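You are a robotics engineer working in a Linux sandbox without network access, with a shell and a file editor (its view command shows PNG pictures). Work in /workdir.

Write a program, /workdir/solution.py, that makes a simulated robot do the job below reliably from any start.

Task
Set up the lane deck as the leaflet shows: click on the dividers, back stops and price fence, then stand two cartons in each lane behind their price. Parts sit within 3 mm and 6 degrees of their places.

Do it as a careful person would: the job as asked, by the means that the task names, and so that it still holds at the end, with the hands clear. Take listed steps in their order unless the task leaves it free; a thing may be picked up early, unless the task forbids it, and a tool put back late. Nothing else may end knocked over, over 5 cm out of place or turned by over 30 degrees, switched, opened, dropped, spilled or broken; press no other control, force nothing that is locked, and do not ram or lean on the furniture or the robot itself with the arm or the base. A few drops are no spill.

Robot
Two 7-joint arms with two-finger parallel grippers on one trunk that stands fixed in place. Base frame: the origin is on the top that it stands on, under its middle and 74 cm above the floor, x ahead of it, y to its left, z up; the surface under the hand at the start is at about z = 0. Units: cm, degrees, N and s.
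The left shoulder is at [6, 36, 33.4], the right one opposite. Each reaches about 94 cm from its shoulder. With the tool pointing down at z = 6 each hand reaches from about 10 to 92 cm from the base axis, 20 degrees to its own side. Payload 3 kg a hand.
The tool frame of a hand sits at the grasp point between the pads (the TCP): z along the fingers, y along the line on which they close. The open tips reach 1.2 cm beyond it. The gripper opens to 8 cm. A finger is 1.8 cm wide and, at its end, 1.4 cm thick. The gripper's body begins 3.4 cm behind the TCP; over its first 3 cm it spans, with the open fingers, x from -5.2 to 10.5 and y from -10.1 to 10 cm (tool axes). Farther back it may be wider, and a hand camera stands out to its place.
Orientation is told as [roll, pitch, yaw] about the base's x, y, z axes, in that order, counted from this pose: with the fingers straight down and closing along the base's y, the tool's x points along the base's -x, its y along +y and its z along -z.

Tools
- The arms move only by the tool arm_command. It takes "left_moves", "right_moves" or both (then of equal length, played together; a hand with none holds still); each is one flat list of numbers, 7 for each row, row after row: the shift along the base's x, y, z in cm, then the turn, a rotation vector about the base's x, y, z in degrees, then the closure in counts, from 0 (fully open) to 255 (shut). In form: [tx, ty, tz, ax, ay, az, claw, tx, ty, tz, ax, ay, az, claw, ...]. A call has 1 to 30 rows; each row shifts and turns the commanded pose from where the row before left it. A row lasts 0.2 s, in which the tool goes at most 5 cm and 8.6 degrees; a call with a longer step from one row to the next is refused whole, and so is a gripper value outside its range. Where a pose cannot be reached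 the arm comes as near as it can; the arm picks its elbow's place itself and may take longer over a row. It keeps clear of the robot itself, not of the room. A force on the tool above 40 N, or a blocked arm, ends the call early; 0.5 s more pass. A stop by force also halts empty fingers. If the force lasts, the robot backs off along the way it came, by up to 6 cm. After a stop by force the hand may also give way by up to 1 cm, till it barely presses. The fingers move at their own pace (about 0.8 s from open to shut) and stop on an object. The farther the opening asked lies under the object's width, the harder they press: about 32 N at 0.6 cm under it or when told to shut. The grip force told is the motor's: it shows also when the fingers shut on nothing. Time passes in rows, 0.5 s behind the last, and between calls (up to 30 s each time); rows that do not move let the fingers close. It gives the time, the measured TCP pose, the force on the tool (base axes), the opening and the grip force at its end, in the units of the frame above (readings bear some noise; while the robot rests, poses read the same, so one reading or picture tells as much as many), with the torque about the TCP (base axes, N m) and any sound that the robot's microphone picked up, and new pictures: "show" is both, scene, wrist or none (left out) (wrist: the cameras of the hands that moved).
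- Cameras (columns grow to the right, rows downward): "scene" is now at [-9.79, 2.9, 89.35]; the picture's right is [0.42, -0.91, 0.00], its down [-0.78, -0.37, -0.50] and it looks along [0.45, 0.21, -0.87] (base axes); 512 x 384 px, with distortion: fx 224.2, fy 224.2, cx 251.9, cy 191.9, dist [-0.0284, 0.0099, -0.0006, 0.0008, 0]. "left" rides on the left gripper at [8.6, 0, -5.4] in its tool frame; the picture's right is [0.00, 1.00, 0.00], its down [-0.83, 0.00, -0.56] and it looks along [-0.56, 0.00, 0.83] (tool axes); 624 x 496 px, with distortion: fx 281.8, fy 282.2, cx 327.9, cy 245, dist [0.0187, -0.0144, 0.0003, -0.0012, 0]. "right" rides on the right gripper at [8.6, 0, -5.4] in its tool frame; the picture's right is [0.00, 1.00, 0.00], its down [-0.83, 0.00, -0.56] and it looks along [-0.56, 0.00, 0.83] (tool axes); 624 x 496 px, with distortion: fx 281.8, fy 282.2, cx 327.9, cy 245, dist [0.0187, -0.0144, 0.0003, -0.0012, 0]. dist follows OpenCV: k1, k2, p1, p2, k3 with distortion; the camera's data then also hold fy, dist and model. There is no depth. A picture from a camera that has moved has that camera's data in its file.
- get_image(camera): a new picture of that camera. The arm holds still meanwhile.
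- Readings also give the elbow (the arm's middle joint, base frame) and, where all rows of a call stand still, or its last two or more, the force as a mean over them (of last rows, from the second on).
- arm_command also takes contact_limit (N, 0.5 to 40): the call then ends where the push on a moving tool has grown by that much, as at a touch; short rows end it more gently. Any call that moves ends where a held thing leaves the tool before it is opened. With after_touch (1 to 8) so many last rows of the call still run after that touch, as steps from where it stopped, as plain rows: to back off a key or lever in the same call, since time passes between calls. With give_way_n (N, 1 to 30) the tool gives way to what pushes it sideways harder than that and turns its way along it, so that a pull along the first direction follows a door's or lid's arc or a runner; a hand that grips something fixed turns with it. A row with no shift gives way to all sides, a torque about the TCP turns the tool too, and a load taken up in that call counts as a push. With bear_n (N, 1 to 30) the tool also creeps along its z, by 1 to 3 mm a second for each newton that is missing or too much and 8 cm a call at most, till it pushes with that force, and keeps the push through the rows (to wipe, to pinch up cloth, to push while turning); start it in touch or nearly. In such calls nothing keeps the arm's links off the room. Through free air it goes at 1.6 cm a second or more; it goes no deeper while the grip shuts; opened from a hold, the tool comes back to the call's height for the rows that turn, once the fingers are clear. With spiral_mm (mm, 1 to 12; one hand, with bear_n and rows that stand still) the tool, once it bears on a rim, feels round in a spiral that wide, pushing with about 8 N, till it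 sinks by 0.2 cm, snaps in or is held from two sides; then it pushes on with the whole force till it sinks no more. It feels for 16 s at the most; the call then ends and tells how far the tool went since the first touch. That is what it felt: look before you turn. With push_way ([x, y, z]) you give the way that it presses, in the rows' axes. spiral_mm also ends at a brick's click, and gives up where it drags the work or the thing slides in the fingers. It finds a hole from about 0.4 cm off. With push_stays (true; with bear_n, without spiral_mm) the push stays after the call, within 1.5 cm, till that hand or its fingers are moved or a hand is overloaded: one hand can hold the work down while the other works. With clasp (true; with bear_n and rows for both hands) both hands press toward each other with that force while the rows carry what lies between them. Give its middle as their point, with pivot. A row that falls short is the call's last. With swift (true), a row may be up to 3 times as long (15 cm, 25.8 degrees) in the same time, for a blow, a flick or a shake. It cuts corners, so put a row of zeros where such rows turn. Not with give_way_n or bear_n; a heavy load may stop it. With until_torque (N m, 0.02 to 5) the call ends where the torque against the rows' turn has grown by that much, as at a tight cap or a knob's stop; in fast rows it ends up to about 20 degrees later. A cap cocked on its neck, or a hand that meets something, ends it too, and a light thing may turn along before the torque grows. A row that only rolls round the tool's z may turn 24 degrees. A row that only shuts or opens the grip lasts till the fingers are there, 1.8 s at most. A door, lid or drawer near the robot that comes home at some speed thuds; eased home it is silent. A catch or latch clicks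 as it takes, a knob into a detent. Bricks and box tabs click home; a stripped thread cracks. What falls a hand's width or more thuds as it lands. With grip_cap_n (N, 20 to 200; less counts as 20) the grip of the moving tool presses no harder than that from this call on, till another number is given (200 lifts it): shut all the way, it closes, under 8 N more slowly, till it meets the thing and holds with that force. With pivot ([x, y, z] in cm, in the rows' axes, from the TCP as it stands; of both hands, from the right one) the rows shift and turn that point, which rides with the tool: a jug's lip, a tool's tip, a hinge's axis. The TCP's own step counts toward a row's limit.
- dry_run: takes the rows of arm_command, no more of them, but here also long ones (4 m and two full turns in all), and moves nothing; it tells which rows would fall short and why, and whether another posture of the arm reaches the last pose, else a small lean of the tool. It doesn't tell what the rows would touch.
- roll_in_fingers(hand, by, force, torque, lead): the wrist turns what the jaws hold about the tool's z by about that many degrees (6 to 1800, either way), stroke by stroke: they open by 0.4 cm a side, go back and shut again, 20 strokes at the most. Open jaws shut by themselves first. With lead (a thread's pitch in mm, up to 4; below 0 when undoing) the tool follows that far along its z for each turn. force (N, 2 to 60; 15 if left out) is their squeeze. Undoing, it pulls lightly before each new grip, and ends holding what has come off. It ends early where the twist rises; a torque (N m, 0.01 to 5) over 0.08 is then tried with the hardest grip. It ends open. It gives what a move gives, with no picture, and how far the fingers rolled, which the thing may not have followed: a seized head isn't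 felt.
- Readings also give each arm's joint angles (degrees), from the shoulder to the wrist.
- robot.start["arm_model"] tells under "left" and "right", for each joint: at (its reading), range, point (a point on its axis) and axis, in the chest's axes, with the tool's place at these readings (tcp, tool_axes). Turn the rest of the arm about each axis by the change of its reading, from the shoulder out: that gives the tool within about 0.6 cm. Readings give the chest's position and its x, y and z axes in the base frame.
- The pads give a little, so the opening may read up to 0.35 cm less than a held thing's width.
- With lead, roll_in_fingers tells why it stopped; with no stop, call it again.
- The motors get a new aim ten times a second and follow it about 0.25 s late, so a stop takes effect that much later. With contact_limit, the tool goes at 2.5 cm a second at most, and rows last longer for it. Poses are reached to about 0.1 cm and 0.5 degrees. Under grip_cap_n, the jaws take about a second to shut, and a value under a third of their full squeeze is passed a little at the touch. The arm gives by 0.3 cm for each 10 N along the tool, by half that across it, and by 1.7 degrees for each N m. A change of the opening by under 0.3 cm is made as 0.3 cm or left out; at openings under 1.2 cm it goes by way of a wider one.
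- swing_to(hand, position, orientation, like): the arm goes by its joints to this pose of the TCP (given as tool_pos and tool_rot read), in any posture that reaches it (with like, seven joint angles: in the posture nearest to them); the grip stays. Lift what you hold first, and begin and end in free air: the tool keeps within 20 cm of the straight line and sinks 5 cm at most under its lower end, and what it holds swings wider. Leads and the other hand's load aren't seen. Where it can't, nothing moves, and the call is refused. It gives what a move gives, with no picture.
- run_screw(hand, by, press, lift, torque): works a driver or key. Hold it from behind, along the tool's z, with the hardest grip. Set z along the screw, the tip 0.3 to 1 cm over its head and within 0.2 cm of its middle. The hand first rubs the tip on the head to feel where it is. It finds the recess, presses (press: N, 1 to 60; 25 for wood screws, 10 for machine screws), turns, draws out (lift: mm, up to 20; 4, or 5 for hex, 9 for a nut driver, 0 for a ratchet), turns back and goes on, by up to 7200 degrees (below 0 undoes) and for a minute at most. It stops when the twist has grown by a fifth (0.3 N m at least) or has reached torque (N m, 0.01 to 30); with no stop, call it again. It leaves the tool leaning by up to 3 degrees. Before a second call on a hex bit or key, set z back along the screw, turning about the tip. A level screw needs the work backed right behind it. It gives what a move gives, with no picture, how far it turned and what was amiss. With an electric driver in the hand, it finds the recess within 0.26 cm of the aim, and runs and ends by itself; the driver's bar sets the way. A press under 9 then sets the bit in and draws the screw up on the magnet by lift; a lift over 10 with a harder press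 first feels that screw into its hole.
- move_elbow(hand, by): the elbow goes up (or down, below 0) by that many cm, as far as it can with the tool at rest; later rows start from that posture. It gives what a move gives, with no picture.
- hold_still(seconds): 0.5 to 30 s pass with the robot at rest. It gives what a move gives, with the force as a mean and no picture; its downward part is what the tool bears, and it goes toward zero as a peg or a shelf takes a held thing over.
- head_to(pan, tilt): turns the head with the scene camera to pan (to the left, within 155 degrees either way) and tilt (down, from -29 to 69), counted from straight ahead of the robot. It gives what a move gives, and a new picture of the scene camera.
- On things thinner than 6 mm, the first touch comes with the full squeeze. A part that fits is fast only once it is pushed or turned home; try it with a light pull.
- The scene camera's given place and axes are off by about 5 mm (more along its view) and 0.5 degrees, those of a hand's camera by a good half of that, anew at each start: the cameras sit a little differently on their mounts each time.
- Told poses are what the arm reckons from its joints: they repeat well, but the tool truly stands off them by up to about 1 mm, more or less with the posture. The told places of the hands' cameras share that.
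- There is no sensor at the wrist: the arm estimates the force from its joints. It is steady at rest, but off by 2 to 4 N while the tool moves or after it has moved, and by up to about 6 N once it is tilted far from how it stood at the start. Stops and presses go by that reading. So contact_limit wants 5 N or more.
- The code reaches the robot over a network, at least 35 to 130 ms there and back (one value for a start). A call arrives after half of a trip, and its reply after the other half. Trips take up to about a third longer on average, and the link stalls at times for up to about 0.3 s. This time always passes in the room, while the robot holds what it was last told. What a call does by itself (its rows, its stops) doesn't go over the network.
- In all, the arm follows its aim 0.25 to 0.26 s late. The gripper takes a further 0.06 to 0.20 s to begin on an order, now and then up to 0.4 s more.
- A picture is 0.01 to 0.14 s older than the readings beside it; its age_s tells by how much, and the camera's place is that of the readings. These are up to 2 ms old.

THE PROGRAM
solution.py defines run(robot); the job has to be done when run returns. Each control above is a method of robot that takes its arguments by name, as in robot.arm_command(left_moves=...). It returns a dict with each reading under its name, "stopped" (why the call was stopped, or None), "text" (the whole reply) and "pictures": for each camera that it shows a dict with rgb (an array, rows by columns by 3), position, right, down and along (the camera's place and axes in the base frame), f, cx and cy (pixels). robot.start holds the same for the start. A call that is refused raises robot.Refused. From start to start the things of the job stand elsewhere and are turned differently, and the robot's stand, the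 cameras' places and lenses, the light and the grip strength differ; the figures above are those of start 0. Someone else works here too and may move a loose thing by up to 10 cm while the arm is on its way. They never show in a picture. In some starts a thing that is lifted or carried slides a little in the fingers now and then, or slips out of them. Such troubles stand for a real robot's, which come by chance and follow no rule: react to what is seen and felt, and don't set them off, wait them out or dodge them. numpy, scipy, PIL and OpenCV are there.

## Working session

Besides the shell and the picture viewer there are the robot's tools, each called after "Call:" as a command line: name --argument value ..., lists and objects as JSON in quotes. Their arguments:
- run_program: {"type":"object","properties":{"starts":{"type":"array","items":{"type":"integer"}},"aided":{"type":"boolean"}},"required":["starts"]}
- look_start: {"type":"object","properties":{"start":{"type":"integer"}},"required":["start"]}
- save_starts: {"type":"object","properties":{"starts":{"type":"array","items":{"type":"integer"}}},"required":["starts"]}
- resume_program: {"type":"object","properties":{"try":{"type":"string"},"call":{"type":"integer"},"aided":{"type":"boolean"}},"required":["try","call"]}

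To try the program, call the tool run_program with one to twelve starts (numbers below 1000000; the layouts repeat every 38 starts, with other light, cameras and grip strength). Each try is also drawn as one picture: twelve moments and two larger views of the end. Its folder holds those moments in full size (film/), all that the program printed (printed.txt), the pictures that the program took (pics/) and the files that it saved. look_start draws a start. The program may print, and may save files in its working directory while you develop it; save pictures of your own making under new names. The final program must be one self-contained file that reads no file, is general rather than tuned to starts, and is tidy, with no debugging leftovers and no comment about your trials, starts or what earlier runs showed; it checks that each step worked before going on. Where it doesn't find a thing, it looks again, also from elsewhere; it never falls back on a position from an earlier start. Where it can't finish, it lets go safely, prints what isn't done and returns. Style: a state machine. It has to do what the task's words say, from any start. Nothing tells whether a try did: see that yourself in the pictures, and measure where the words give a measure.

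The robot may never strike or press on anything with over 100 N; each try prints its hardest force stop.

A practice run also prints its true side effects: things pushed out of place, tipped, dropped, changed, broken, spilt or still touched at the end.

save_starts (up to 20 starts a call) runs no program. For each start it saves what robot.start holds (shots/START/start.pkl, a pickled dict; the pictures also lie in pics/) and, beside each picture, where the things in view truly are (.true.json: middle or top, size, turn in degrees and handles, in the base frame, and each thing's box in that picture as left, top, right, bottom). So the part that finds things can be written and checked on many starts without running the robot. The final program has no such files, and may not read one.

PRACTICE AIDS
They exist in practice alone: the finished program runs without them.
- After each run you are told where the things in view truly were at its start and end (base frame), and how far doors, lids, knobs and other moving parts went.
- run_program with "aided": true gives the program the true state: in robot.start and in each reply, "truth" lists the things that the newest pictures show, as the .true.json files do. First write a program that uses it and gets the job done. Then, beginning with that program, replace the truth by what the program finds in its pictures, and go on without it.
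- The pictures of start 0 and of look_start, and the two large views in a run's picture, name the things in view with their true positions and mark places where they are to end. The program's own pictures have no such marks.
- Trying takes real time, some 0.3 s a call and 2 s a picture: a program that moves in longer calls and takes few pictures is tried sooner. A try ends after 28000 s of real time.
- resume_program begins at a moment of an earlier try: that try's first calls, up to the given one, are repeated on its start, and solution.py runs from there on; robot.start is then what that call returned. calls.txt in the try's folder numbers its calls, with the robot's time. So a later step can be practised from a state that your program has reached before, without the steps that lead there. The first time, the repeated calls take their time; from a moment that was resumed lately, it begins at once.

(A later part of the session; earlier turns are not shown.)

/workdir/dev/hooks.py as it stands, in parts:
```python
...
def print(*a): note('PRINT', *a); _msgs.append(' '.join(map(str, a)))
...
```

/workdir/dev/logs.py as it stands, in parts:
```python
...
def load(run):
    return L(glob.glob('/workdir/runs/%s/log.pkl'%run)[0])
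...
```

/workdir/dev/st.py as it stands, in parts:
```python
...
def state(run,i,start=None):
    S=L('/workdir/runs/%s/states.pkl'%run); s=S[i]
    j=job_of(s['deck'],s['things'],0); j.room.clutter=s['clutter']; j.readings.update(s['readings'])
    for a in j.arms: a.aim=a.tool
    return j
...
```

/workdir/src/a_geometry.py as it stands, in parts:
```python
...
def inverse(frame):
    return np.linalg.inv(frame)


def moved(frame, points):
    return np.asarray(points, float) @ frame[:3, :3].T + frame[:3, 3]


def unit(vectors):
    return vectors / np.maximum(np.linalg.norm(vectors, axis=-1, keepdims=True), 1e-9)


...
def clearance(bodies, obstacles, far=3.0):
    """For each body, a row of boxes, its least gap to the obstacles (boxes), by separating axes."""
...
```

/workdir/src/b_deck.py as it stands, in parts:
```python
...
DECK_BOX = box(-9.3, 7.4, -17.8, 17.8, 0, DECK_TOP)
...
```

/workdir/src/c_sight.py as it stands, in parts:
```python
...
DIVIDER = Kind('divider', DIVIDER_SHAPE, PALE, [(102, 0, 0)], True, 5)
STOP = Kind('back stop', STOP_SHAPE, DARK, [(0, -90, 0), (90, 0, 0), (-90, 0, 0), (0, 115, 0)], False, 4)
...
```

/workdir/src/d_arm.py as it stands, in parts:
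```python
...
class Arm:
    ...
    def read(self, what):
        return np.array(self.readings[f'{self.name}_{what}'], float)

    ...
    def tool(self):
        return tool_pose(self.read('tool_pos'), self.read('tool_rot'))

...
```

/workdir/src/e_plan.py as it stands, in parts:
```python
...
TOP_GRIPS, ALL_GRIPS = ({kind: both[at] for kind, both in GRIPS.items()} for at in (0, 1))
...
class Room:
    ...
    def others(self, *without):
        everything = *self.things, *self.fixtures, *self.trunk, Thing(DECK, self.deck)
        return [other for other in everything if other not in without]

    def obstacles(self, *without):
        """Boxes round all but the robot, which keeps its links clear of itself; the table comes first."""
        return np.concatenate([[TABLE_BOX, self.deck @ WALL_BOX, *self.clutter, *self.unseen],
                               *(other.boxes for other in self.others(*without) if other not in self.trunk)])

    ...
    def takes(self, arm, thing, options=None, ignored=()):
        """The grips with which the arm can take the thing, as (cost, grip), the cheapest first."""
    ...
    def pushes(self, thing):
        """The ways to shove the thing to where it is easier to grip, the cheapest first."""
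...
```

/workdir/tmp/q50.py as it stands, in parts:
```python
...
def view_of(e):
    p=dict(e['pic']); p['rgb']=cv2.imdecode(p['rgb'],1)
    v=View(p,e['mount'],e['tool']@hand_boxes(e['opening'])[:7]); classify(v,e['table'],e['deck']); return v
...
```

View /workdir/runs/041_start135/film.png

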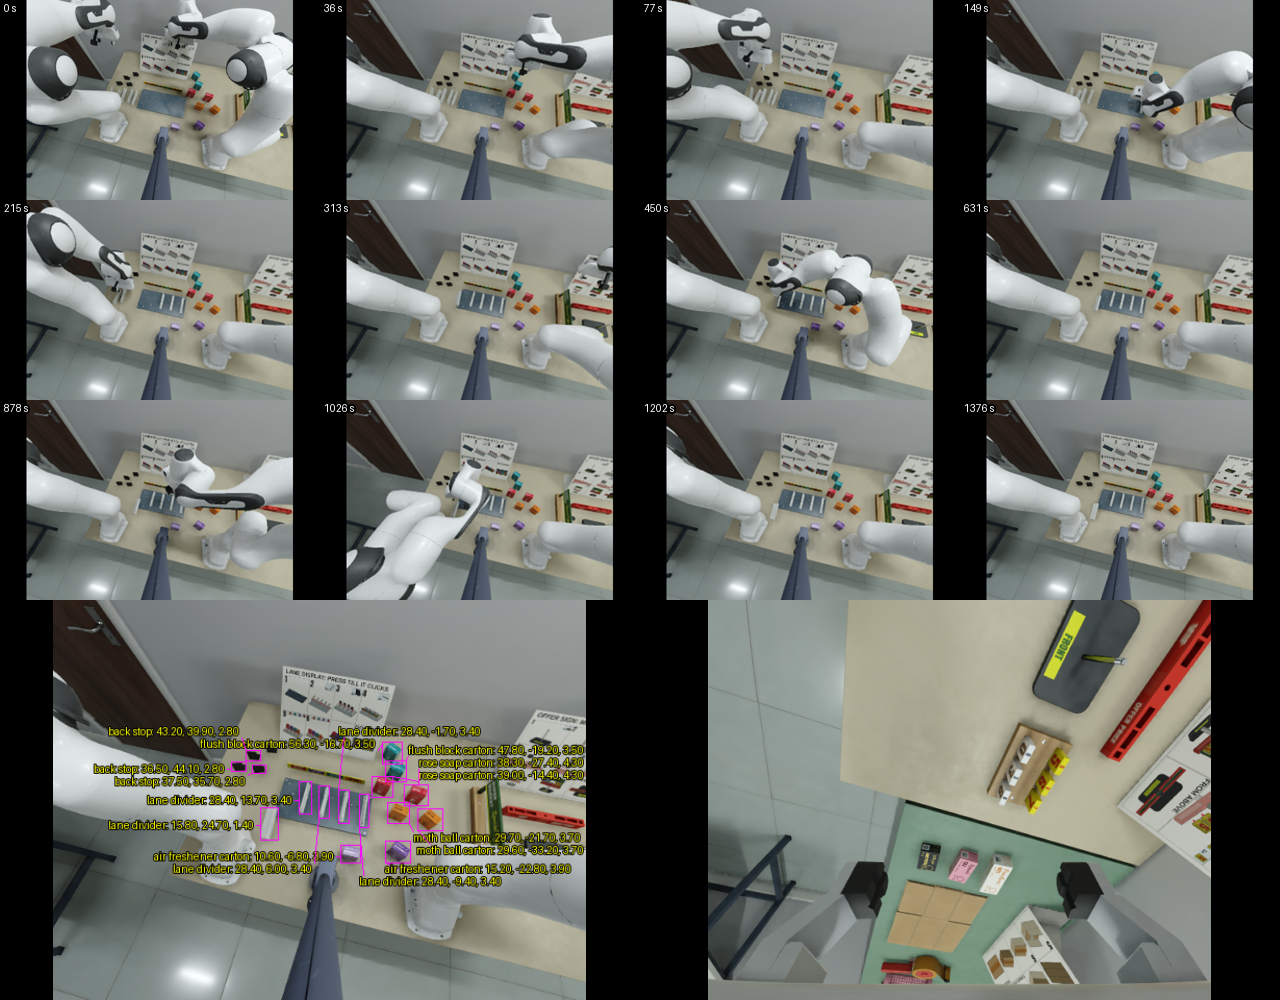

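```bash
cd /workdir && cat > tmp/q60.py <<'EOF'
from dev.st import *
import dev.mock as M
for run,i,kind in (('041_start135',5,DIVIDER),('041_start132',11,STOP)):
    j=state(run,i); r=j.room
    t=[t for t in r.things if t.kind is kind and not t.place and not t.upright][0]
    print(run,'deck frame of thing\n',inverse(r.deck)@t.frame, 'middle',moved(inverse(r.deck),t.middle),'low',t.lowest)
    for o in r.others(t):
        g=clearance([t.boxes],o.boxes,far=12)[0]
        if g<12: print('  near',o.kind.name,moved(inverse(r.deck),o.middle),'%.1f'%g)
    G=ALL_GRIPS[kind]; tools=t.frame@np.array([g.tool for g in G])
    gaps=clearance(tools[:,None]@np.array([g.hand_before for g in G]),[*r.obstacles(t),*r.trunk_boxes],far=1.0)
    print(' grips',len(G),'free',(gaps>0.12).sum(),'best gaps',np.sort(gaps)[::-1][:8])
    for k in np.argsort(-gaps)[:8]: print('   ',G[k].tool[:3,3],G[k].width,'z',tools[k,:3,2],'y',tools[k,:3,1],'%.2f'%gaps[k])
    for a in j.arms: print(a.name,len(r.takes(a,t)))
    P=r.pushes(t); print(len(P))
    seen=set()
    for p in P:
        d=np.round(p.goal[:3,3]-t.frame[:3,3],1); key=tuple(np.round(unit(d)))
        if key not in seen: seen.add(key); print('  push',p.arm.name,d,'%.1f'%p.cost)
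print(DECK_BOX)
EOF
python3 -m tmp.q60
cat > tmp/q61.py <<'EOF'
from dev.logs import *
ims=[]
for run,n in (('041_start135',199),('041_start132',425)):
    lines=open('/workdir/runs/%s/notes.txt'%run).read().split('\n')[n:]
    ks=[int(l.split()[2]) for l in lines if ' picture ' in l][:5]; Lg=load(run)
    ims.append(np.hstack([np.uint8(view_of(Lg[k]).rgb)[60:400,100:560] for k in (ks[0],ks[1],ks[3],ks[4])]))
cv2.imwrite('/workdir/tmp/m.png',np.vstack(ims)[...,::-1])
EOF
python3 -m tmp.q61
```

```text
041_start135 deck frame of thing
 [[-0.99 -0.07 -0.09 -0.4 ]
 [-0.11  0.63  0.77 17.86]
 [ 0.01  0.77 -0.63  2.47]
 [ 0.    0.    0.    1.  ]] middle [-0.58 19.4   1.2 ] low -0.2233661957056845
  near back stop [14.9  33.97  2.8 ] 9.8
  near back stop [ 9.2  29.68  2.8 ] 5.2
  near price fence [13.67  2.23  1.7 ] 7.4
  near divider [0.  7.7 3.4] 8.2
  near arm's foot [-26.12  29.98   7.  ] 8.3
  near deck [-0.95  0.    0.7 ] -0.1
 grips 488 free 0 best gaps [-0.67 -0.68 -0.68 -0.69 -0.7  -0.7  -0.71 -0.71]
    [5.2  1.5  0.42] 0.85 z [ 0.07 -0.63 -0.77] y [ 0.09 -0.77  0.63] -0.67
    [4.   1.5  0.42] 0.85 z [ 0.07 -0.63 -0.77] y [ 0.09 -0.77  0.63] -0.68
    [4.   1.5  0.42] 0.85 z [ 0.07 -0.63 -0.77] y [-0.09  0.77 -0.63] -0.68
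    [5.2  1.5  0.42] 0.85 z [ 0.07 -0.63 -0.77] y [-0.09  0.77 -0.63] -0.69
    [2.   1.5  0.42] 0.85 z [ 0.07 -0.63 -0.77] y [ 0.09 -0.77  0.63] -0.70
    [2.   1.5  0.42] 0.85 z [ 0.07 -0.63 -0.77] y [-0.09  0.77 -0.63] -0.70
    [0.   1.5  0.42] 0.85 z [ 0.07 -0.63 -0.77] y [-0.09  0.77 -0.63] -0.71
    [0.   1.5  0.42] 0.85 z [ 0.07 -0.63 -0.77] y [ 0.09 -0.77  0.63] -0.71
left 0
right 0
164
  push right [-1.5 -0.   0. ] 21.2
  push right [-1.1  1.1  0. ] 22.2
  push right [-1.1 -1.1  0. ] 23.3
  push right [-0.   1.5  0. ] 24.7
  push right [ 1.1 -1.1  0. ] 27.1
  push right [5.3 5.3 0. ] 27.3
  push right [7.5 0.  0. ] 30.1
041_start132 deck frame of thing
 [[ 0.03 -1.   -0.07 10.06]
 [-0.42 -0.08  0.9   3.47]
 [-0.91 -0.   -0.42  1.55]
 [ 0.    0.    0.    1.  ]] middle [9.86 6.   0.37] low -1.530553370288068e-05
  near back stop [1.7  3.85 4.2 ] 4.7
  near back stop [ 2.5  -3.85  4.2 ] 4.5
  near price fence [13.22  5.03  1.7 ] 0.1
  near divider [ 0.  -7.7  3.4] 9.7
  near divider [ 0.  15.4  3.4] 5.8
  near divider [0.  7.7 3.4] 1.5
  near divider [0.  0.  3.4] 2.2
  near leaflet [31.15 -2.17 13.25] 8.6
  near deck [-0.95  0.    0.7 ] 0.1
 grips 408 free 0 best gaps [-1.19 -1.19 -1.24 -1.24 -1.25 -1.25 -1.26 -1.26]
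    [-1.4  0.   0.6] 4.2 z [-0.04  0.57 -0.82] y [1.   0.07 0.  ] -1.19
    [-1.4  0.   0.6] 4.2 z [-0.04  0.57 -0.82] y [-1.   -0.07 -0.  ] -1.19
    [-0.7  0.   0.6] 4.2 z [-0.02  0.34 -0.94] y [1.   0.07 0.  ] -1.24
    [-0.7  0.   0.6] 4.2 z [-0.02  0.34 -0.94] y [-1.   -0.07 -0.  ] -1.24
    [1.  0.  0.4] 4.2 z [-0.01  0.09 -1.  ] y [1.   0.07 0.  ] -1.25
    [1.  0.  0.4] 4.2 z [-0.01  0.09 -1.  ] y [-1.   -0.07 -0.  ] -1.25
    [-1.4  0.   0.6] 4.2 z [-0.02  0.34 -0.94] y [-1.   -0.07 -0.  ] -1.26
    [-1.4  0.   0.6] 4.2 z [-0.02  0.34 -0.94] y [1.   0.07 0.  ] -1.26
left 0
right 0
66
  push right [0.  1.5 0. ] 20.9
  push right [-0.  -1.5  0. ] 20.9
[[ 8.35  0.    0.   -0.95]
 [ 0.   17.8   0.    0.  ]
 [ 0.    0.    0.7   0.7 ]
 [ 0.    0.    0.    1.  ]]
```

View /workdir/tmp/m.png

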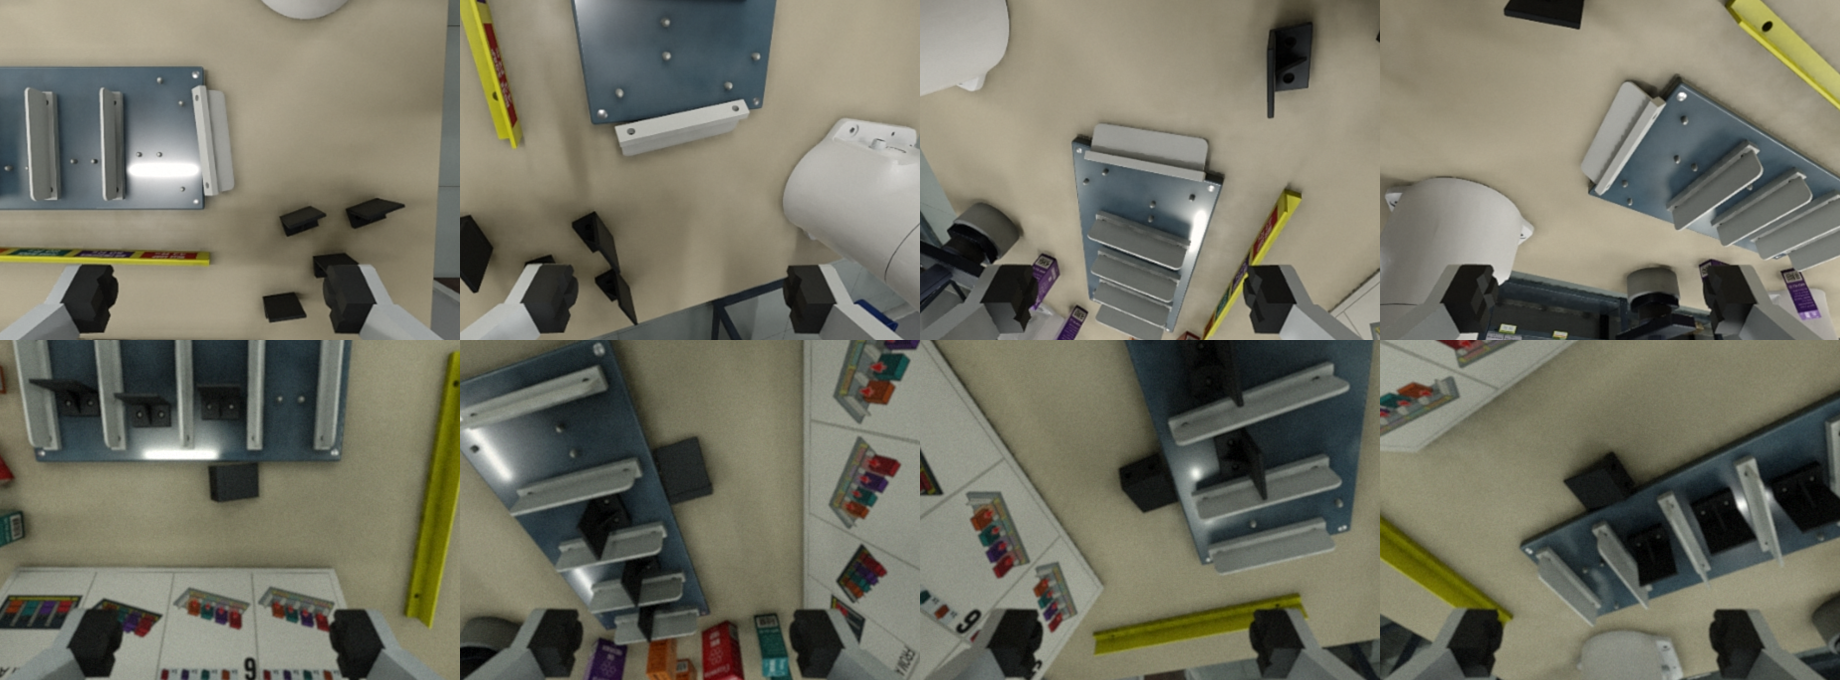

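```bash
cd /workdir && mkdir -p bak/src_16 && cp src/*.py bak/src_16/ && wc -l src/*.py && cat src/e_plan.py
```

```text
    94 src/a_geometry.py
   174 src/b_deck.py
    79 src/c_shapes.py
   575 src/c_sight.py
   299 src/d_arm.py
   542 src/e_plan.py
   567 src/f_job.py
  2330 total


# ---------------------------------------------------------------------------------------- planning

TABLE_BOX = box(-60, 140, -130, 130, -5, 0)
WALL_BOX = box(39, 60, -130, 100, 0, 150)
BACK_BOX = box(22, 39, -35, 35, 0, 27)
APPROACH = 5.0
CARRYING_PACE = 2.4
HOPELESS = 20.0


class Grip:
    """A way to hold a part: the tool's pose in the part's frame, its way out in its own, and the openings."""

    def __init__(self, tool, width, cost=0.0, way_out=-Z, openings=None):
        self.tool, self.width, self.cost, self.way_out = tool, width, cost, way_out
        self.before, self.after = openings or (max(width + 1.3, 2.0), max(width + 0.7, 1.4))
        self.hand_before, self.hand_after = hand_boxes(self.before), hand_boxes(self.after)
        self.stands = tool[2, 2] < -0.4 and moved(tool, CUBE @ self.hand_after[:, :3, :3].swapaxes(1, 2)
                                                  + self.hand_after[:, None, :3, 3])[..., 2].min() > 0.15

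    def backed(self, tool, distance=APPROACH):
        return tool @ shift(*distance * self.way_out)


def grips(kind, across, width, points, leans=range(0, 360, 15), towards=-Z):
    """Grips that close along one axis at points (x, y, z, cost), leaning about that axis."""
    found = []
    for (*point, cost), lean, closing in itertools.product(points, leans, (across, -across)):
        fingers = moved(spin(*lean * across), towards)
        found.append(Grip(pose(point, np.array([np.cross(closing, fingers), closing, fingers]).T), width, cost))
    gaps = clearance([grip.tool @ grip.hand_after for grip in found], kind.shape.boxes)
    return [grip for grip, gap in zip(found, gaps) if gap > 0.09]


def top_grips(kind, across, width, points, lean, openings=None):
    """Grips on a standing part, which the hand leaves straight upwards."""
    def slant(grip):
        return math.degrees(math.acos(min(1, -grip.tool[2, 2])))

    return [Grip(grip.tool, width, grip.cost + (slant(grip) / 30) ** 2, grip.tool[2, :3], openings)
            for grip in grips(kind, across, width, points, range(-lean, lean + 1, 15)) if grip.stands]


def divider_grips():
    """The grips on a standing divider, and those on one that lies anyhow."""
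    middles, along = (0, -2, 2, -4, 4), (0, -2, 2, -4, 4, -5.5, 5.5)
    top = [(x, 0, z, abs(x) / 2 + z - 3.1) for x in middles for z in (3.1, 3.6, 4.1)]
    anyhow = grips(DIVIDER, Y, 0.3, [(x, 0, z, abs(x) / 8 + z / 2 - 1.3) for x in along for z in (2.6, 3.6)])
    anyhow += grips(DIVIDER, Y, 1.6, [(x, 0, z, 0.5 - z) for x in along for z in (0.3, -0.4)])
    for side in (1, -1):
        ledge = [(x, 1.5 * side, FOOT / 2, 1) for x in (*middles, -5.2, 5.2)]
        anyhow += grips(DIVIDER, Z, FOOT, ledge, [0], -side * Y)
    return top_grips(DIVIDER, Y, 0.3, top, 45), anyhow


def stop_grips():
    """The grips on a standing back stop, and those on one that lies anyhow."""
    top = top_grips(STOP, X, 0.4, [(-1.1, 0, 5.0, 0), (-1.1, 0, 5.5, 0.4)], 30)
    top += top_grips(STOP, Y, 4.2, [(-1.1, 0, 5.4, 1.0), (-1.1, 0, 5.8, 1.4)], 45)
    anyhow = grips(STOP, X, 0.4, [(-1.1, y, z, 0) for y in (0, -1.4, 1.4) for z in (4.6, 5.2)])
    anyhow += grips(STOP, Y, 4.2, [(0.4, 0, 0.4, 0), (1.0, 0, 0.4, 0.4), (-0.7, 0, 0.6, 0.2), (-1.4, 0, 0.6, 0.5),
                                   (-1.1, 0, 3, 1), (-1.1, 0, 5, 1)])
    anyhow += grips(STOP, Z, FOOT, [(0.8, y, FOOT / 2, 0.5) for y in (-1.6, 1.6)], towards=-X)
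    return top, anyhow


def fence_grips():
    """The grips on the standing fence, and those on it when it lies anyhow."""
    along, slope = (-1.6, 1.6, -3.6, 3.6, -6, 6, -10, 10), spin(y=27)[:3, :3]
    top = [(-0.65, y, z, z - 2.9 + abs(y) / 4) for y in along for z in (2.9, 3.4, 3.9)]
    anyhow = grips(FENCE, X, 0.3, [(-0.65, y, z, abs(y) / 4 + z - 2.6) for y in along for z in (2.6, 3.6)])
    anyhow += grips(FENCE, Z, FOOT, [(x, y, FOOT / 2, abs(y) / 4) for x in (0.9, 1.2) for y in along], towards=-X)
    anyhow += grips(FENCE, X, 1.6, [(0, y, z, abs(y) / 4 + 0.5 - z) for y in along for z in (0.3, -0.4)])
    anyhow += grips(FENCE, Z, 3.4, [(x, y, 1.7, abs(y) / 4 + 1) for x in (-0.7, -1.3) for y in along], (-15, 0, 15), X)
    anyhow += grips(FENCE, slope[2], 3.75, [(-0.95, y, 1.21, abs(y) / 4 + 2) for y in along], [0], slope[0])
    return top_grips(FENCE, X, 0.3, top, 30), anyhow


def carton_grips(kind):
    """The grips on a standing carton, and those on one that lies anyhow."""
    depth, width, height = np.ptp(kind.shape.corners, axis=0)
    top = top_grips(kind, Y, width, [(0, 0, height - down, 1.3 - down) for down in (1.3, 0.7, 0.2, -0.1)], 45)
    top += top_grips(kind, X, depth, [(0, 0, height - down, 2.3 - down) for down in (1.3, 0.0)], 45)
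    top += top_grips(kind, Y, width, [(0, 0, height + 0.1, 6)], 30, (width + 0.6,) * 2)
    levels = 0.9, height / 2, height - 0.9
    anyhow = grips(kind, Y, width, [(x * depth, 0, z, abs(x)) for x in (0, -0.25, 0.25, -0.5, 0.5) for z in levels])
    anyhow += grips(kind, X, depth, [(0, y, z, abs(y) / 6) for y in (0, -1.7, 1.7) for z in levels])
    return top, anyhow


OPEN_HAND, SHUT_HAND = (Grip(TOOL_DOWN, opening, openings=(opening, opening)) for opening in (FULL_OPENING, 0.0))
GRIPS = {DIVIDER: divider_grips(), STOP: stop_grips(), FENCE: fence_grips()}
GRIPS.update({kind: carton_grips(kind) for kind in CARTONS})
TOP_GRIPS, ALL_GRIPS = ({kind: both[at] for kind, both in GRIPS.items()} for at in (0, 1))
NUDGE_GRIPS = {kind: top_grips(kind, Y, CARTON_WIDTH, [(0, 0, height + 0.4, 0)], 30, (CARTON_WIDTH + 0.65,) * 2)
               for kind, (_, _, height) in zip(CARTONS, LANES)}


def crowding(first, second, least=2.0):
    """What it costs that the boxes of one arm come near those of the other."""
    gaps = clearance(first, second, far=7.0)
    return np.where(gaps > least, 7 - gaps, np.inf)


class Place:
    """Where one part belongs, and its rank in the order of the work."""

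    def __init__(self, name, kind, frame, rank):
        self.name, self.kind, self.frame, self.rank = name, kind, frame, rank
        self.nudges = 0

    def just_missed_by(self, thing):
        return thing.kind is self.kind and thing.in_lane and not thing.place and thing.is_at(self.frame, 0.9, 10)


def leaflet_steps(deck):
    """The places, step by step as the leaflet has them; low cartons go first, to leave the fingers room."""
    ranks = itertools.count()

    def place(name, kind, x, y):
        return Place(name, kind, deck @ shift(x, y, DECK_TOP), next(ranks))

    def row(name, ahead):
        return [place(f'{name} {CARTONS[lane].name}', CARTONS[lane],
                      LANE_FRONT + 0.2 + 0.3 * ahead + (ahead + 0.5) * LANES[lane][1], LANE_Y[lane])
                for lane in np.argsort([height for _, _, height in LANES])]

    return [[place(f'divider {at + 1}', DIVIDER, 0, DIVIDER_Y[at]) for at in reversed(range(len(DIVIDER_Y)))],
            [place(f'back stop {at + 1}', STOP, STOP_X[at], LANE_Y[at]) for at in reversed(range(len(LANES)))],
            [place('price fence', FENCE, FENCE_X, 0)], row('rear', 1), row('front', 0)]


class Move:
    """One part's way, in one hand, to a goal: its place, or a spot on the table."""

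    def __init__(self, arm, thing, grip, goal, place=None, cost=0.0):
        self.arm, self.thing, self.grip, self.goal, self.place, self.cost = arm, thing, grip, goal, place, cost
        self.hold, self.tries = grip.tool, 0
        self.tool_at_lift = self.target = self.end = None

    @property
    def grasp(self):
        return self.thing.frame @ self.hold

    @property
    def held(self):
        """The part's pose, reckoned from the hand's."""
        return self.arm.tool @ inverse(self.hold)

    @property
    def body(self):
        """The boxes of the hand and its load, in the tool's frame."""
        return np.concatenate([hand_boxes(self.grip.width), inverse(self.hold) @ self.thing.kind.shape.boxes])


class Handover(Move):
    """A fallen part's way to a pose in the air, in which the other hand can take it by its top."""


class Nudge(Move):
    """A carton's way, within its lane, over the last bit to its place."""

    def __init__(self, arm, thing, grip, place, cost):
        goal = min(place.kind.twins(place.frame), key=lambda goal: apart(thing.frame, goal)[1])
        super().__init__(arm, thing, grip, goal, place, cost)
        self.end = goal @ grip.tool


class Push(Move):
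    """A part's way before the fingers, which go from the start to the end."""

    def __init__(self, arm, thing, fingers, start, end, goal, cost):
        grip = Grip(inverse(thing.frame) @ start, fingers.width, 0, start[2, :3], (fingers.width,) * 2)
        super().__init__(arm, thing, grip, goal, None, cost)
        self.end = end


def cheapest_first(moves):
    return sorted(moves, key=lambda move: move.cost)


def varied(moves):
    """The best of the moves, with no more than two for one hand and grip, and those to goals well apart."""
    picked = []
    for move in cheapest_first(moves):
        alike = [other for other in picked if other.arm is move.arm and other.grip is move.grip]
        if len(alike) < 2 and all(np.linalg.norm(other.goal - move.goal) > 8 for other in alike):
            picked.append(move)
    return picked[:24]


class Room:
    """What stands where, and the ways between."""

    def __init__(self, arms, deck):
        self.arms, self.deck, self.things, self.unseen = arms, deck, [], []
        self.failed_grasps, self.used_spots = [], []
        self.trunk = [Thing(HEAD_POLE, shift()), *(Thing(ARM_FOOT, shift(*arm.chain.shoulder[:2])) for arm in arms)]
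        self.trunk_boxes, self.fixtures = np.concatenate([part.boxes for part in self.trunk]), []
        self.clutter = [deck @ box(-25, 39, -55, 50, 0, 9), deck @ BACK_BOX, deck @ box(-30, 39, -130, -55, 0, 20)]

    def others(self, *without):
        everything = *self.things, *self.fixtures, *self.trunk, Thing(DECK, self.deck)
        return [other for other in everything if other not in without]

    def obstacles(self, *without):
        """Boxes round all but the robot, which keeps its links clear of itself; the table comes first."""
        return np.concatenate([[TABLE_BOX, self.deck @ WALL_BOX, *self.clutter, *self.unseen],
                               *(other.boxes for other in self.others(*without) if other not in self.trunk)])

    def reach_costs(self, arm, tools, options, obstacles, taking=True):
        """What it costs the arm to come to, or leave, each of these poses with these grips (inf: it can't)."""
        tools, obstacles = np.array(tools), np.array([*obstacles, *arm.keep_out])
        hands = np.array([grip.hand_before if taking else grip.hand_after for grip in options])
        ways_out = (tools[:, :3, :3] @ np.array([grip.way_out for grip in options])[..., None])[..., 0]
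        cramping = [shift(*arm.partner.chain.shoulder[:2]) @ box(-9, 9, -12, 12, 0, 70), *self.trunk[0].boxes]
        costs = np.zeros(len(tools))
        for distance, whole_arm in ((0, False), (APPROACH / 2, False), (APPROACH, False), (0, True), (APPROACH, True)):
            left = np.flatnonzero(np.isfinite(costs))
            if not len(left):
                break
            poses = tools[left]
            poses[:, :3, 3] += distance * ways_out[left]
            if whole_arm:
                joints, strain = arm.chain.solve(poses)
                links = arm.chain.link_boxes(joints)[:, 1:]
                costs[left] += np.where(clearance(links, obstacles, far=0.1) > 0, strain / 2, np.inf)
                whole = np.concatenate([links, poses[:, None] @ hands[left]], 1)
                costs[left] += (6 - clearance(whole, cramping, far=6)) / 3
            else:
                gaps = clearance(poses[:, None] @ hands[left], [*obstacles, *self.trunk_boxes], far=1.0)
                costs[left] += np.where(gaps > 0.12, (1 if distance else 2) * (1 - gaps) ** 2, np.inf)
        return costs

    def route(self, arm, start, goal, body, obstacles, margin, joints=None, pace=3.8):
        """The lowest way up, across and down on which the boxes of the body keep the margin, or None."""
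        def gaps(path):
            bodies = np.array(path)[:, None] @ body
            return np.minimum(clearance(bodies, boxes[~tall], margin + 0.1),
                              clearance(bodies, boxes[tall], margin + 0.1) + slack)

        obstacles = np.array([*obstacles, *arm.keep_out])
        boxes = np.concatenate([obstacles, self.trunk_boxes])
        tall = boxes[:, 2, 3] + np.abs(boxes[:, 2, :3]).sum(1) > 50
        slack = margin + 0.3 - clearance(np.array([start, goal])[:, None] @ body, boxes[tall], margin + 0.3).min()
        least = min(0.3, gaps([start, goal]).min()) - 0.1
        for floor in np.arange(min(start[2, 3], goal[2, 3]), 50, 1.0):
            ends = [raised(end, max(0, floor - end[2, 3])) for end in (start, goal)]
            if gaps(ends).min() < margin:
                continue
            first = arm.chain.solve(ends[:1], None if joints is None else joints[None])[0][0]
            across = arm.chain.sweep(*ends, first, arm.chain.solve(ends[1:])[0][0], pace)
            between = [pose((a[:3, 3] + b[:3, 3]) / 2, b[:3, :3]) for a, b in zip([ends[0], *across], across)]
            if gaps(across + between).min() < margin:
                continue
            path = line(start, ends[0], 2.0) + across + line(ends[1], goal, 2.0)
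            angles, strain = arm.chain.solve(path)
            if gaps(path).min() > least and np.isfinite(strain).all() and \
                    clearance(arm.chain.link_boxes(angles)[:, 1:], obstacles, far=0.1).min() > 0:
                return path
        return None

    def hover(self, move):
        """The tool's pose over the goal at which the load is still clear of all round it."""
        heights = np.arange(0 if isinstance(move, Handover) else 1.8, 14, 0.5)
        bodies = [raised(move.goal, height) @ move.thing.kind.shape.boxes for height in heights]
        gaps = clearance(bodies, self.obstacles(move.thing))
        return raised(move.goal @ move.hold, heights[np.argmax(gaps > 1.0)])

    def way_on(self, move, start, joints=None):
        """The way for the loaded hand to just over the goal, with room for the load to sink if it can be had."""
        end, obstacles = self.hover(move), self.obstacles(move.thing)
        return (self.route(move.arm, start, end, move.body, obstacles, 2.2, joints, CARRYING_PACE)
                or self.route(move.arm, start, end, move.body, obstacles, 1.0, joints, CARRYING_PACE))

    def takes(self, arm, thing, options=None, ignored=()):
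        """The grips with which the arm can take the thing, as (cost, grip), the cheapest first."""
        options = options or (TOP_GRIPS if thing.upright else ALL_GRIPS)[thing.kind]
        tools = thing.frame @ np.array([grip.tool for grip in options])
< truncated lines 291-329 >
...e = [other for other in self.things if other.in_lane]
        return cheapest_first([Nudge(arm, thing, grip, place, cost + arm.parked) for arm in self.arms
                               for cost, grip in self.takes(arm, thing, NUDGE_GRIPS[thing.kind], beside)])

    def stagings(self, thing, place, can_end):
        """Moves that stand the thing on the table where it can be taken with a grip that also suits its place."""
        frames, costs = self.spots(thing)
        onward = np.full(len(frames), np.inf)
        lasts = self.placings(thing, place, True)[:40] if len(frames) else []
        for last in itertools.islice(filter(can_end, lasts), 12):
            tools = frames @ last.grip.tool
            taking = self.reach_costs(last.arm, tools, [last.grip] * len(frames), self.obstacles(thing))
            onward = np.minimum(onward, last.cost + taking)
        costs += onward
        best = [at for at in np.argsort(costs) if np.isfinite(costs[at]) and not thing.is_at(frames[at], 2, 10)][:25]
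        for options in (TOP_GRIPS, ALL_GRIPS):
            yield from varied(self.moves(thing, frames[best], costs[best], options[thing.kind]))

    def pressings(self, thing):
        """The moves that bring shut fingers just over the clicked part's top edge, the cheapest first."""
        top, tips = thing.kind.shape.corners[:, 2].max() + 0.3, moved(finger_boxes(0)[0], CUBE)
        options = [Grip(raised(grip.tool, top - moved(grip.tool, tips)[:, 2].min()), 0, grip.cost, grip.way_out, (0, 0))
                   for grip in TOP_GRIPS[thing.kind] if grip.width < 1 and grip.cost < 1]
        return cheapest_first([Move(arm, thing, grip, thing.frame, thing.place, cost)
                               for arm in self.arms for cost, grip in self.takes(arm, thing, options)])[:8]

    def handovers(self, giver, thing, takes):
        """The moves that hold the thing out to the other hand, from takes given as (cost, grip)."""
        tops, obstacles, pairs = TOP_GRIPS[thing.kind], self.obstacles(thing), []
        for cost, grip in takes[:40]:
            costs = crowding([top.tool @ top.hand_before for top in tops], grip.tool @ grip.hand_after)
            costs += [cost + top.cost / 2 for top in tops]
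            pairs += [(costs[at], grip, tops[at]) for at in np.argsort(costs)[:2] if np.isfinite(costs[at])]
        return [move for cost, grip, top in sorted(pairs, key=lambda pair: pair[0])[:8]
                for move in self.meetings(giver, thing, grip, top, cost, obstacles)]

    def meetings(self, giver, thing, grip, top, cost, obstacles):
        """The best handovers from one grip to another, with the two hands leaning towards each other."""
        between = unit(grip.tool[:3, 2] + top.tool[:3, 2] + 0.01 * top.tool[:3, 0])
        downs = [unit(between + bias * top.tool[:3, 2]) for bias in (0, 1)]
        tips = [pose(rotation=Rotation.align_vectors([-Z], [down])[0].as_matrix()) for down in downs]
        turns = [spin(z=yaw) @ tip @ shift(*-thing.kind.shape.middle) for tip in tips for yaw in range(0, 360, 30)]
        turns = [turn for turn in turns if (turn @ (grip.tool - top.tool))[1, 2] * giver.side <= 0]
        points = grid((26, 36, 44), (-12, 0, 12), (14, 20)).reshape(-1, 3)
        frames = np.array([shift(*point) @ turn for point in points for turn in turns])
        costs = cost + frames[:, 2, 3] / 6
        costs += self.reach_costs(giver, frames @ grip.tool, [grip] * len(frames), obstacles, False)
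        frames, costs = frames[np.isfinite(costs)], costs[np.isfinite(costs)]
        if not len(frames):
            return []
        costs += self.reach_costs(giver.partner, frames @ top.tool, [top] * len(frames), obstacles)
        costs += 3 - clearance(shift(z=-14) @ frames[:, None] @ thing.kind.shape.boxes, obstacles[1:]).clip(0)
        links = [arm.chain.link_boxes(arm.chain.solve(frames @ one.tool)[0])
                 for arm, one in ((giver, grip), (giver.partner, top))]
        costs += crowding(*links)
        return [Handover(giver, thing, grip, frames[at], None, costs[at])
                for at in np.argsort(costs)[:3] if np.isfinite(costs[at])]

    def receptions(self, given):
        """The moves by which the free hand can take the part that the other one holds out, the cheapest first."""
        arm, thing, giver_boxes = given.arm.partner, given.thing, given.arm.boxes()
        moves = [Move(arm, thing, grip, thing.frame, None, cost / 2)
                 for cost, grip in self.takes(arm, thing, TOP_GRIPS[thing.kind])]
        for move in moves:
            move.cost += crowding([move.grasp @ move.grip.hand_before], giver_boxes, 1.0)[0]
        return cheapest_first([move for move in moves if np.isfinite(move.cost)])[:15]

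    def fits(self, move):
        """Whether the hand, as it holds the part now, has room at the goal."""
        grip = Grip(move.hold, move.grip.width, 0, move.grip.way_out)
        return bool(self.endings(move.arm, move.thing, [(0, grip)], np.array([move.goal]), 0))

    def spots(self, thing, tip=np.eye(4), away_from=()):
        """Poses in which the thing, turned so, may rest on the free table, and how awkward each is."""
        spots = grid((-14, -6, 2, 9, 12, 15), range(-42, 43, 6), range(-180, 180, 45)).reshape(-1, 3)
        frames = np.array([self.deck @ shift(x, y) @ spin(z=yaw) for x, y, yaw in spots]) @ thing.kind.resting(tip)
        obstacles = [*self.obstacles(thing)[1:], *self.trunk_boxes]
        gaps = clearance(frames[:, None] @ thing.kind.shape.boxes, obstacles, far=6)
        costs = np.linalg.norm(frames[:, :3, 3] - thing.middle, axis=1) / 20 + (6 - gaps) / 2 + np.abs(spots[:, 1]) / 30
        costs += np.abs(spots[:, 2]) / 180 * (tip[2, 2] == 1)
        for point in self.used_spots:
            costs += 3 * (np.linalg.norm(frames[:, :3, 3] - point, axis=1) < 2)
        for point in away_from:
            gaps[np.linalg.norm(frames[:, :3, 3] - point, axis=1) < 17] = 0
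        best = [at for at in np.argsort(costs) if gaps[at] > 2][:120]
        return frames[best], costs[best]

    def pushes(self, thing):
        """The ways to shove the thing to where it is easier to grip, the cheapest first."""
        fingers, obstacles, found = OPEN_HAND if thing.kind is FENCE else SHUT_HAND, self.obstacles(thing), []
        if thing.kind is FENCE:
            ways = [(0, aside, 1.55 + lean / 100, lean, 0)
                    for lean in (0, 3, 6, 10, 14, 18) for aside in (0, -1.5, 1.5, -3, 3)]
        else:
            ways = [(heading, 0, thing.lowest + height, 0, yaw)
                    for heading in range(0, 360, 45) for height in (1.55, 2.2, 3.2) for yaw in range(0, 360, 90)]
        for heading, group in itertools.groupby(ways, key=lambda way: way[0]):
            course = shift(*thing.middle[:2]) @ pose(rotation=self.deck[:3, :3]) @ spin(z=heading)
            lanes = np.array([[course @ shift(behind, aside, height) @ spin(y=-lean) @ spin(z=yaw) @ TOOL_DOWN
                               for behind in np.arange(10, -14, -0.1)] for _, aside, height, lean, yaw in group])

            def meeting(frame, gap):
                boxes = frame @ thing.kind.shape.boxes
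                gaps = [clearance(lane[:, None] @ fingers.hand_before, boxes, 1) for lane in lanes]
                return np.array([lane[np.argmax(gap > along)] for lane, along in zip(lanes, gaps)])

            local, starts = inverse(course) @ thing.frame, meeting(thing.frame, 0.4)
            squared = spin(z=math.degrees(math.atan(local[0, 1] / local[1, 1])) if thing.kind is FENCE else 0)
            start_costs = [self.reach_costs(arm, starts, [fingers] * len(lanes), self.obstacles()) for arm in self.arms]
            if not np.isfinite(start_costs).any():
                continue
            for distance in np.arange(1.5, 12, 0.5 if thing.kind is FENCE else 1.5):
                goal = course @ shift(-distance) @ squared @ local
                room = clearance([raised(goal, 0.3) @ thing.kind.shape.boxes], [*obstacles, *self.trunk_boxes])[0]
                if room < -0.3:
                    break
                ends = meeting(goal, 0)
                takes = [take for arm in self.arms for take in self.suppose(thing, goal, self.takes, arm, thing)]
                afterwards = min([HOPELESS, *(cost for cost, _ in takes)]) + distance / 10
                off_middle = np.abs(moved(inverse(course), ends[:, :3, 3])[:, 1]) / 5
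                for arm, costs in zip(self.arms, start_costs):
                    costs = costs + self.reach_costs(arm, ends, [fingers] * len(lanes), obstacles)
                    found += [Push(arm, thing, fingers, start, end, goal, cost)
                              for start, end, cost in zip(starts, ends, costs + afterwards + off_middle)
                              if np.isfinite(cost) and apart(start, end)[0] > 1]
        return cheapest_first(found)

    @staticmethod
    def suppose(thing, frame, question, *arguments):
        """The answer to the question if the thing stood in that pose."""
        true_frame, thing.frame = thing.frame, frame
        answer = question(*arguments)
        thing.frame = true_frame
        return answer

    def rightings(self, thing, away_from=()):
        """Moves that stand the thing on the free table or, if it has fallen, hand it over to be stood there."""
        spots = self.spots(thing, away_from=away_from)
        yield from varied(self.moves(thing, *spots))
        if thing.upright:
            yield from varied(self.moves(thing, *spots, ALL_GRIPS[thing.kind]))
        else:
            yield from cheapest_first([move for arm in self.arms
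                                       for move in self.handovers(arm, thing, self.takes(arm, thing))])[:12]

    def layings(self, thing):
        """Moves that lay the fallen thing, as it is, on the free table where it can be righted."""
        spots = self.spots(thing, pose(rotation=thing.frame[:3, :3]))
        moves = cheapest_first([move for arm in self.arms
                                for move in self.endings(arm, thing, self.takes(arm, thing), *spots)])
        tried = []
        for move in moves:
            known = any(np.less(apart(move.goal, goal), (15, 30)).all() for goal in [thing.frame, *tried])
            if len(tried) < 8 and not known:
                tried.append(move.goal)
                if self.suppose(thing, thing.kind.laid_down(move.goal), lambda: any(self.rightings(thing))):
                    yield from [other for other in moves if np.allclose(other.goal, move.goal)][:3]

    def shifts(self, thing, away_from=()):
        """Moves that bring the thing nearer to standing free on the table."""
        yield from self.rightings(thing, away_from)
        if not thing.upright:
            yield from self.layings(thing)

    def options(self, place, can_end):
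        """Moves that help to fill the place, the most direct first."""
        loose = [thing for thing in self.things if not thing.place]
        over_deck, needed = [self.deck @ DECK_BOX @ np.diag((1, 1, 12, 1))], place.frame @ place.kind.shape.boxes
        on_deck = [thing for thing in loose if clearance([thing.boxes], over_deck)[0] < 0]
        intruders = [thing for thing in on_deck if clearance([thing.boxes], needed)[0] < 0.1]
        fitting = [thing for thing in loose if thing.kind is place.kind and set(intruders) <= {thing}]
        for thing in loose:
            if thing.kind is FENCE and thing.upright and not any(self.takes(arm, thing) for arm in self.arms):
                yield from [push for push in self.pushes(thing)[:6] if push.cost < HOPELESS]
        for thing in on_deck:
            if place.just_missed_by(thing) and place.nudges < 3:
                yield from self.nudges(thing, place)[:6]
            if thing in fitting and thing.upright:
                yield from self.placings(thing, place)[:6]
        for thing in on_deck:
            yield from self.shifts(thing)
        for thing in on_deck:
            yield from self.pushes(thing)[:6]
        moves = [move for thing in fitting if thing.upright for move in self.placings(thing, place)]
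        yield from sorted(moves, key=lambda move: move.cost + move.arm.parked)[:40]
        for thing in sorted(fitting, key=lambda thing: not thing.upright):
            yield from self.stagings(thing, place, can_end) if thing.upright else self.shifts(thing)
            if thing.kind is FENCE:
                yield from self.pushes(thing)[:6]
        cramped = [thing.middle for thing in (intruders or fitting)[:1]] + [place.frame[:3, 3]]
        movable = loose + [thing for thing in self.things
                           if thing.kind in CARTONS and thing.place and thing.place.rank > place.rank]
        gaps = [np.linalg.norm(thing.middle - cramped, axis=1).min() for thing in movable]
        for thing in [movable[at] for at in np.argsort(gaps) if 0 < gaps[at] < 15 and (intruders or fitting)]:
            yield from self.shifts(thing, cramped)
        for thing in fitting:
            yield from self.pushes(thing)[:6]

    def onward(self, move):
        """Other ends for a move whose part is in the hand: standing on the table, in the other hand, or laid down."""
        arm, thing = move.arm, move.thing
        takes = [(0, Grip(move.hold, move.grip.width, 0, move.grip.way_out))]
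        avoided = [move.goal[:3, 3]] if move.tries > 1 and not move.place else []
        yield from cheapest_first(self.endings(arm, thing, takes, *self.spots(thing, away_from=avoided)))[:20]
        if move.tries < 2:
            yield from [other for other in cheapest_first(self.handovers(arm, thing, takes))
                        if np.greater(apart(other.goal, move.goal), (5, 20)).any()]
        for tip in [pose(rotation=(move.tool_at_lift @ inverse(move.hold))[:3, :3]), *thing.kind.rests[1:]]:
            spots = self.spots(thing, pose(rotation=tip[:3, :3]), avoided)
            yield from cheapest_first(self.endings(arm, thing, takes, *spots))[:10]

    def sights(self, arm, target, distance, pitch, yaw):
        """Poses of the tool from which its camera looks at the target, those nearest the wish first."""
        options = grid(pitch + np.arange(-30, 31, 10), (-20, 0, 20), yaw + np.arange(-45, 46, 15)).reshape(-1, 3)
        tools = Rotation.from_euler('yxz', options, degrees=True).as_matrix()
        tools = np.array([pose(rotation=rotation) for rotation in tools]) @ TOOL_DOWN
        cameras = tools @ CAMERA_ON_TOOL
        tools[:, :3, 3] = target - distance * cameras[:, :3, :3] @ unit(np.array([0, -0.16, 1])) - cameras[:, :3, 3]
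        costs = self.reach_costs(arm, tools, [OPEN_HAND] * len(tools), self.obstacles())
        costs += (((options - (pitch, 0, yaw)) / (15, 15, 25)) ** 2).sum(1)
        gaps = clearance(tools[:, None] @ hand_boxes(FULL_OPENING), [*self.obstacles(), *self.trunk_boxes])
        costs[gaps < 2.5] = np.inf
        return [tools[at] for at in np.argsort(costs)[:5] if np.isfinite(costs[at])]
```

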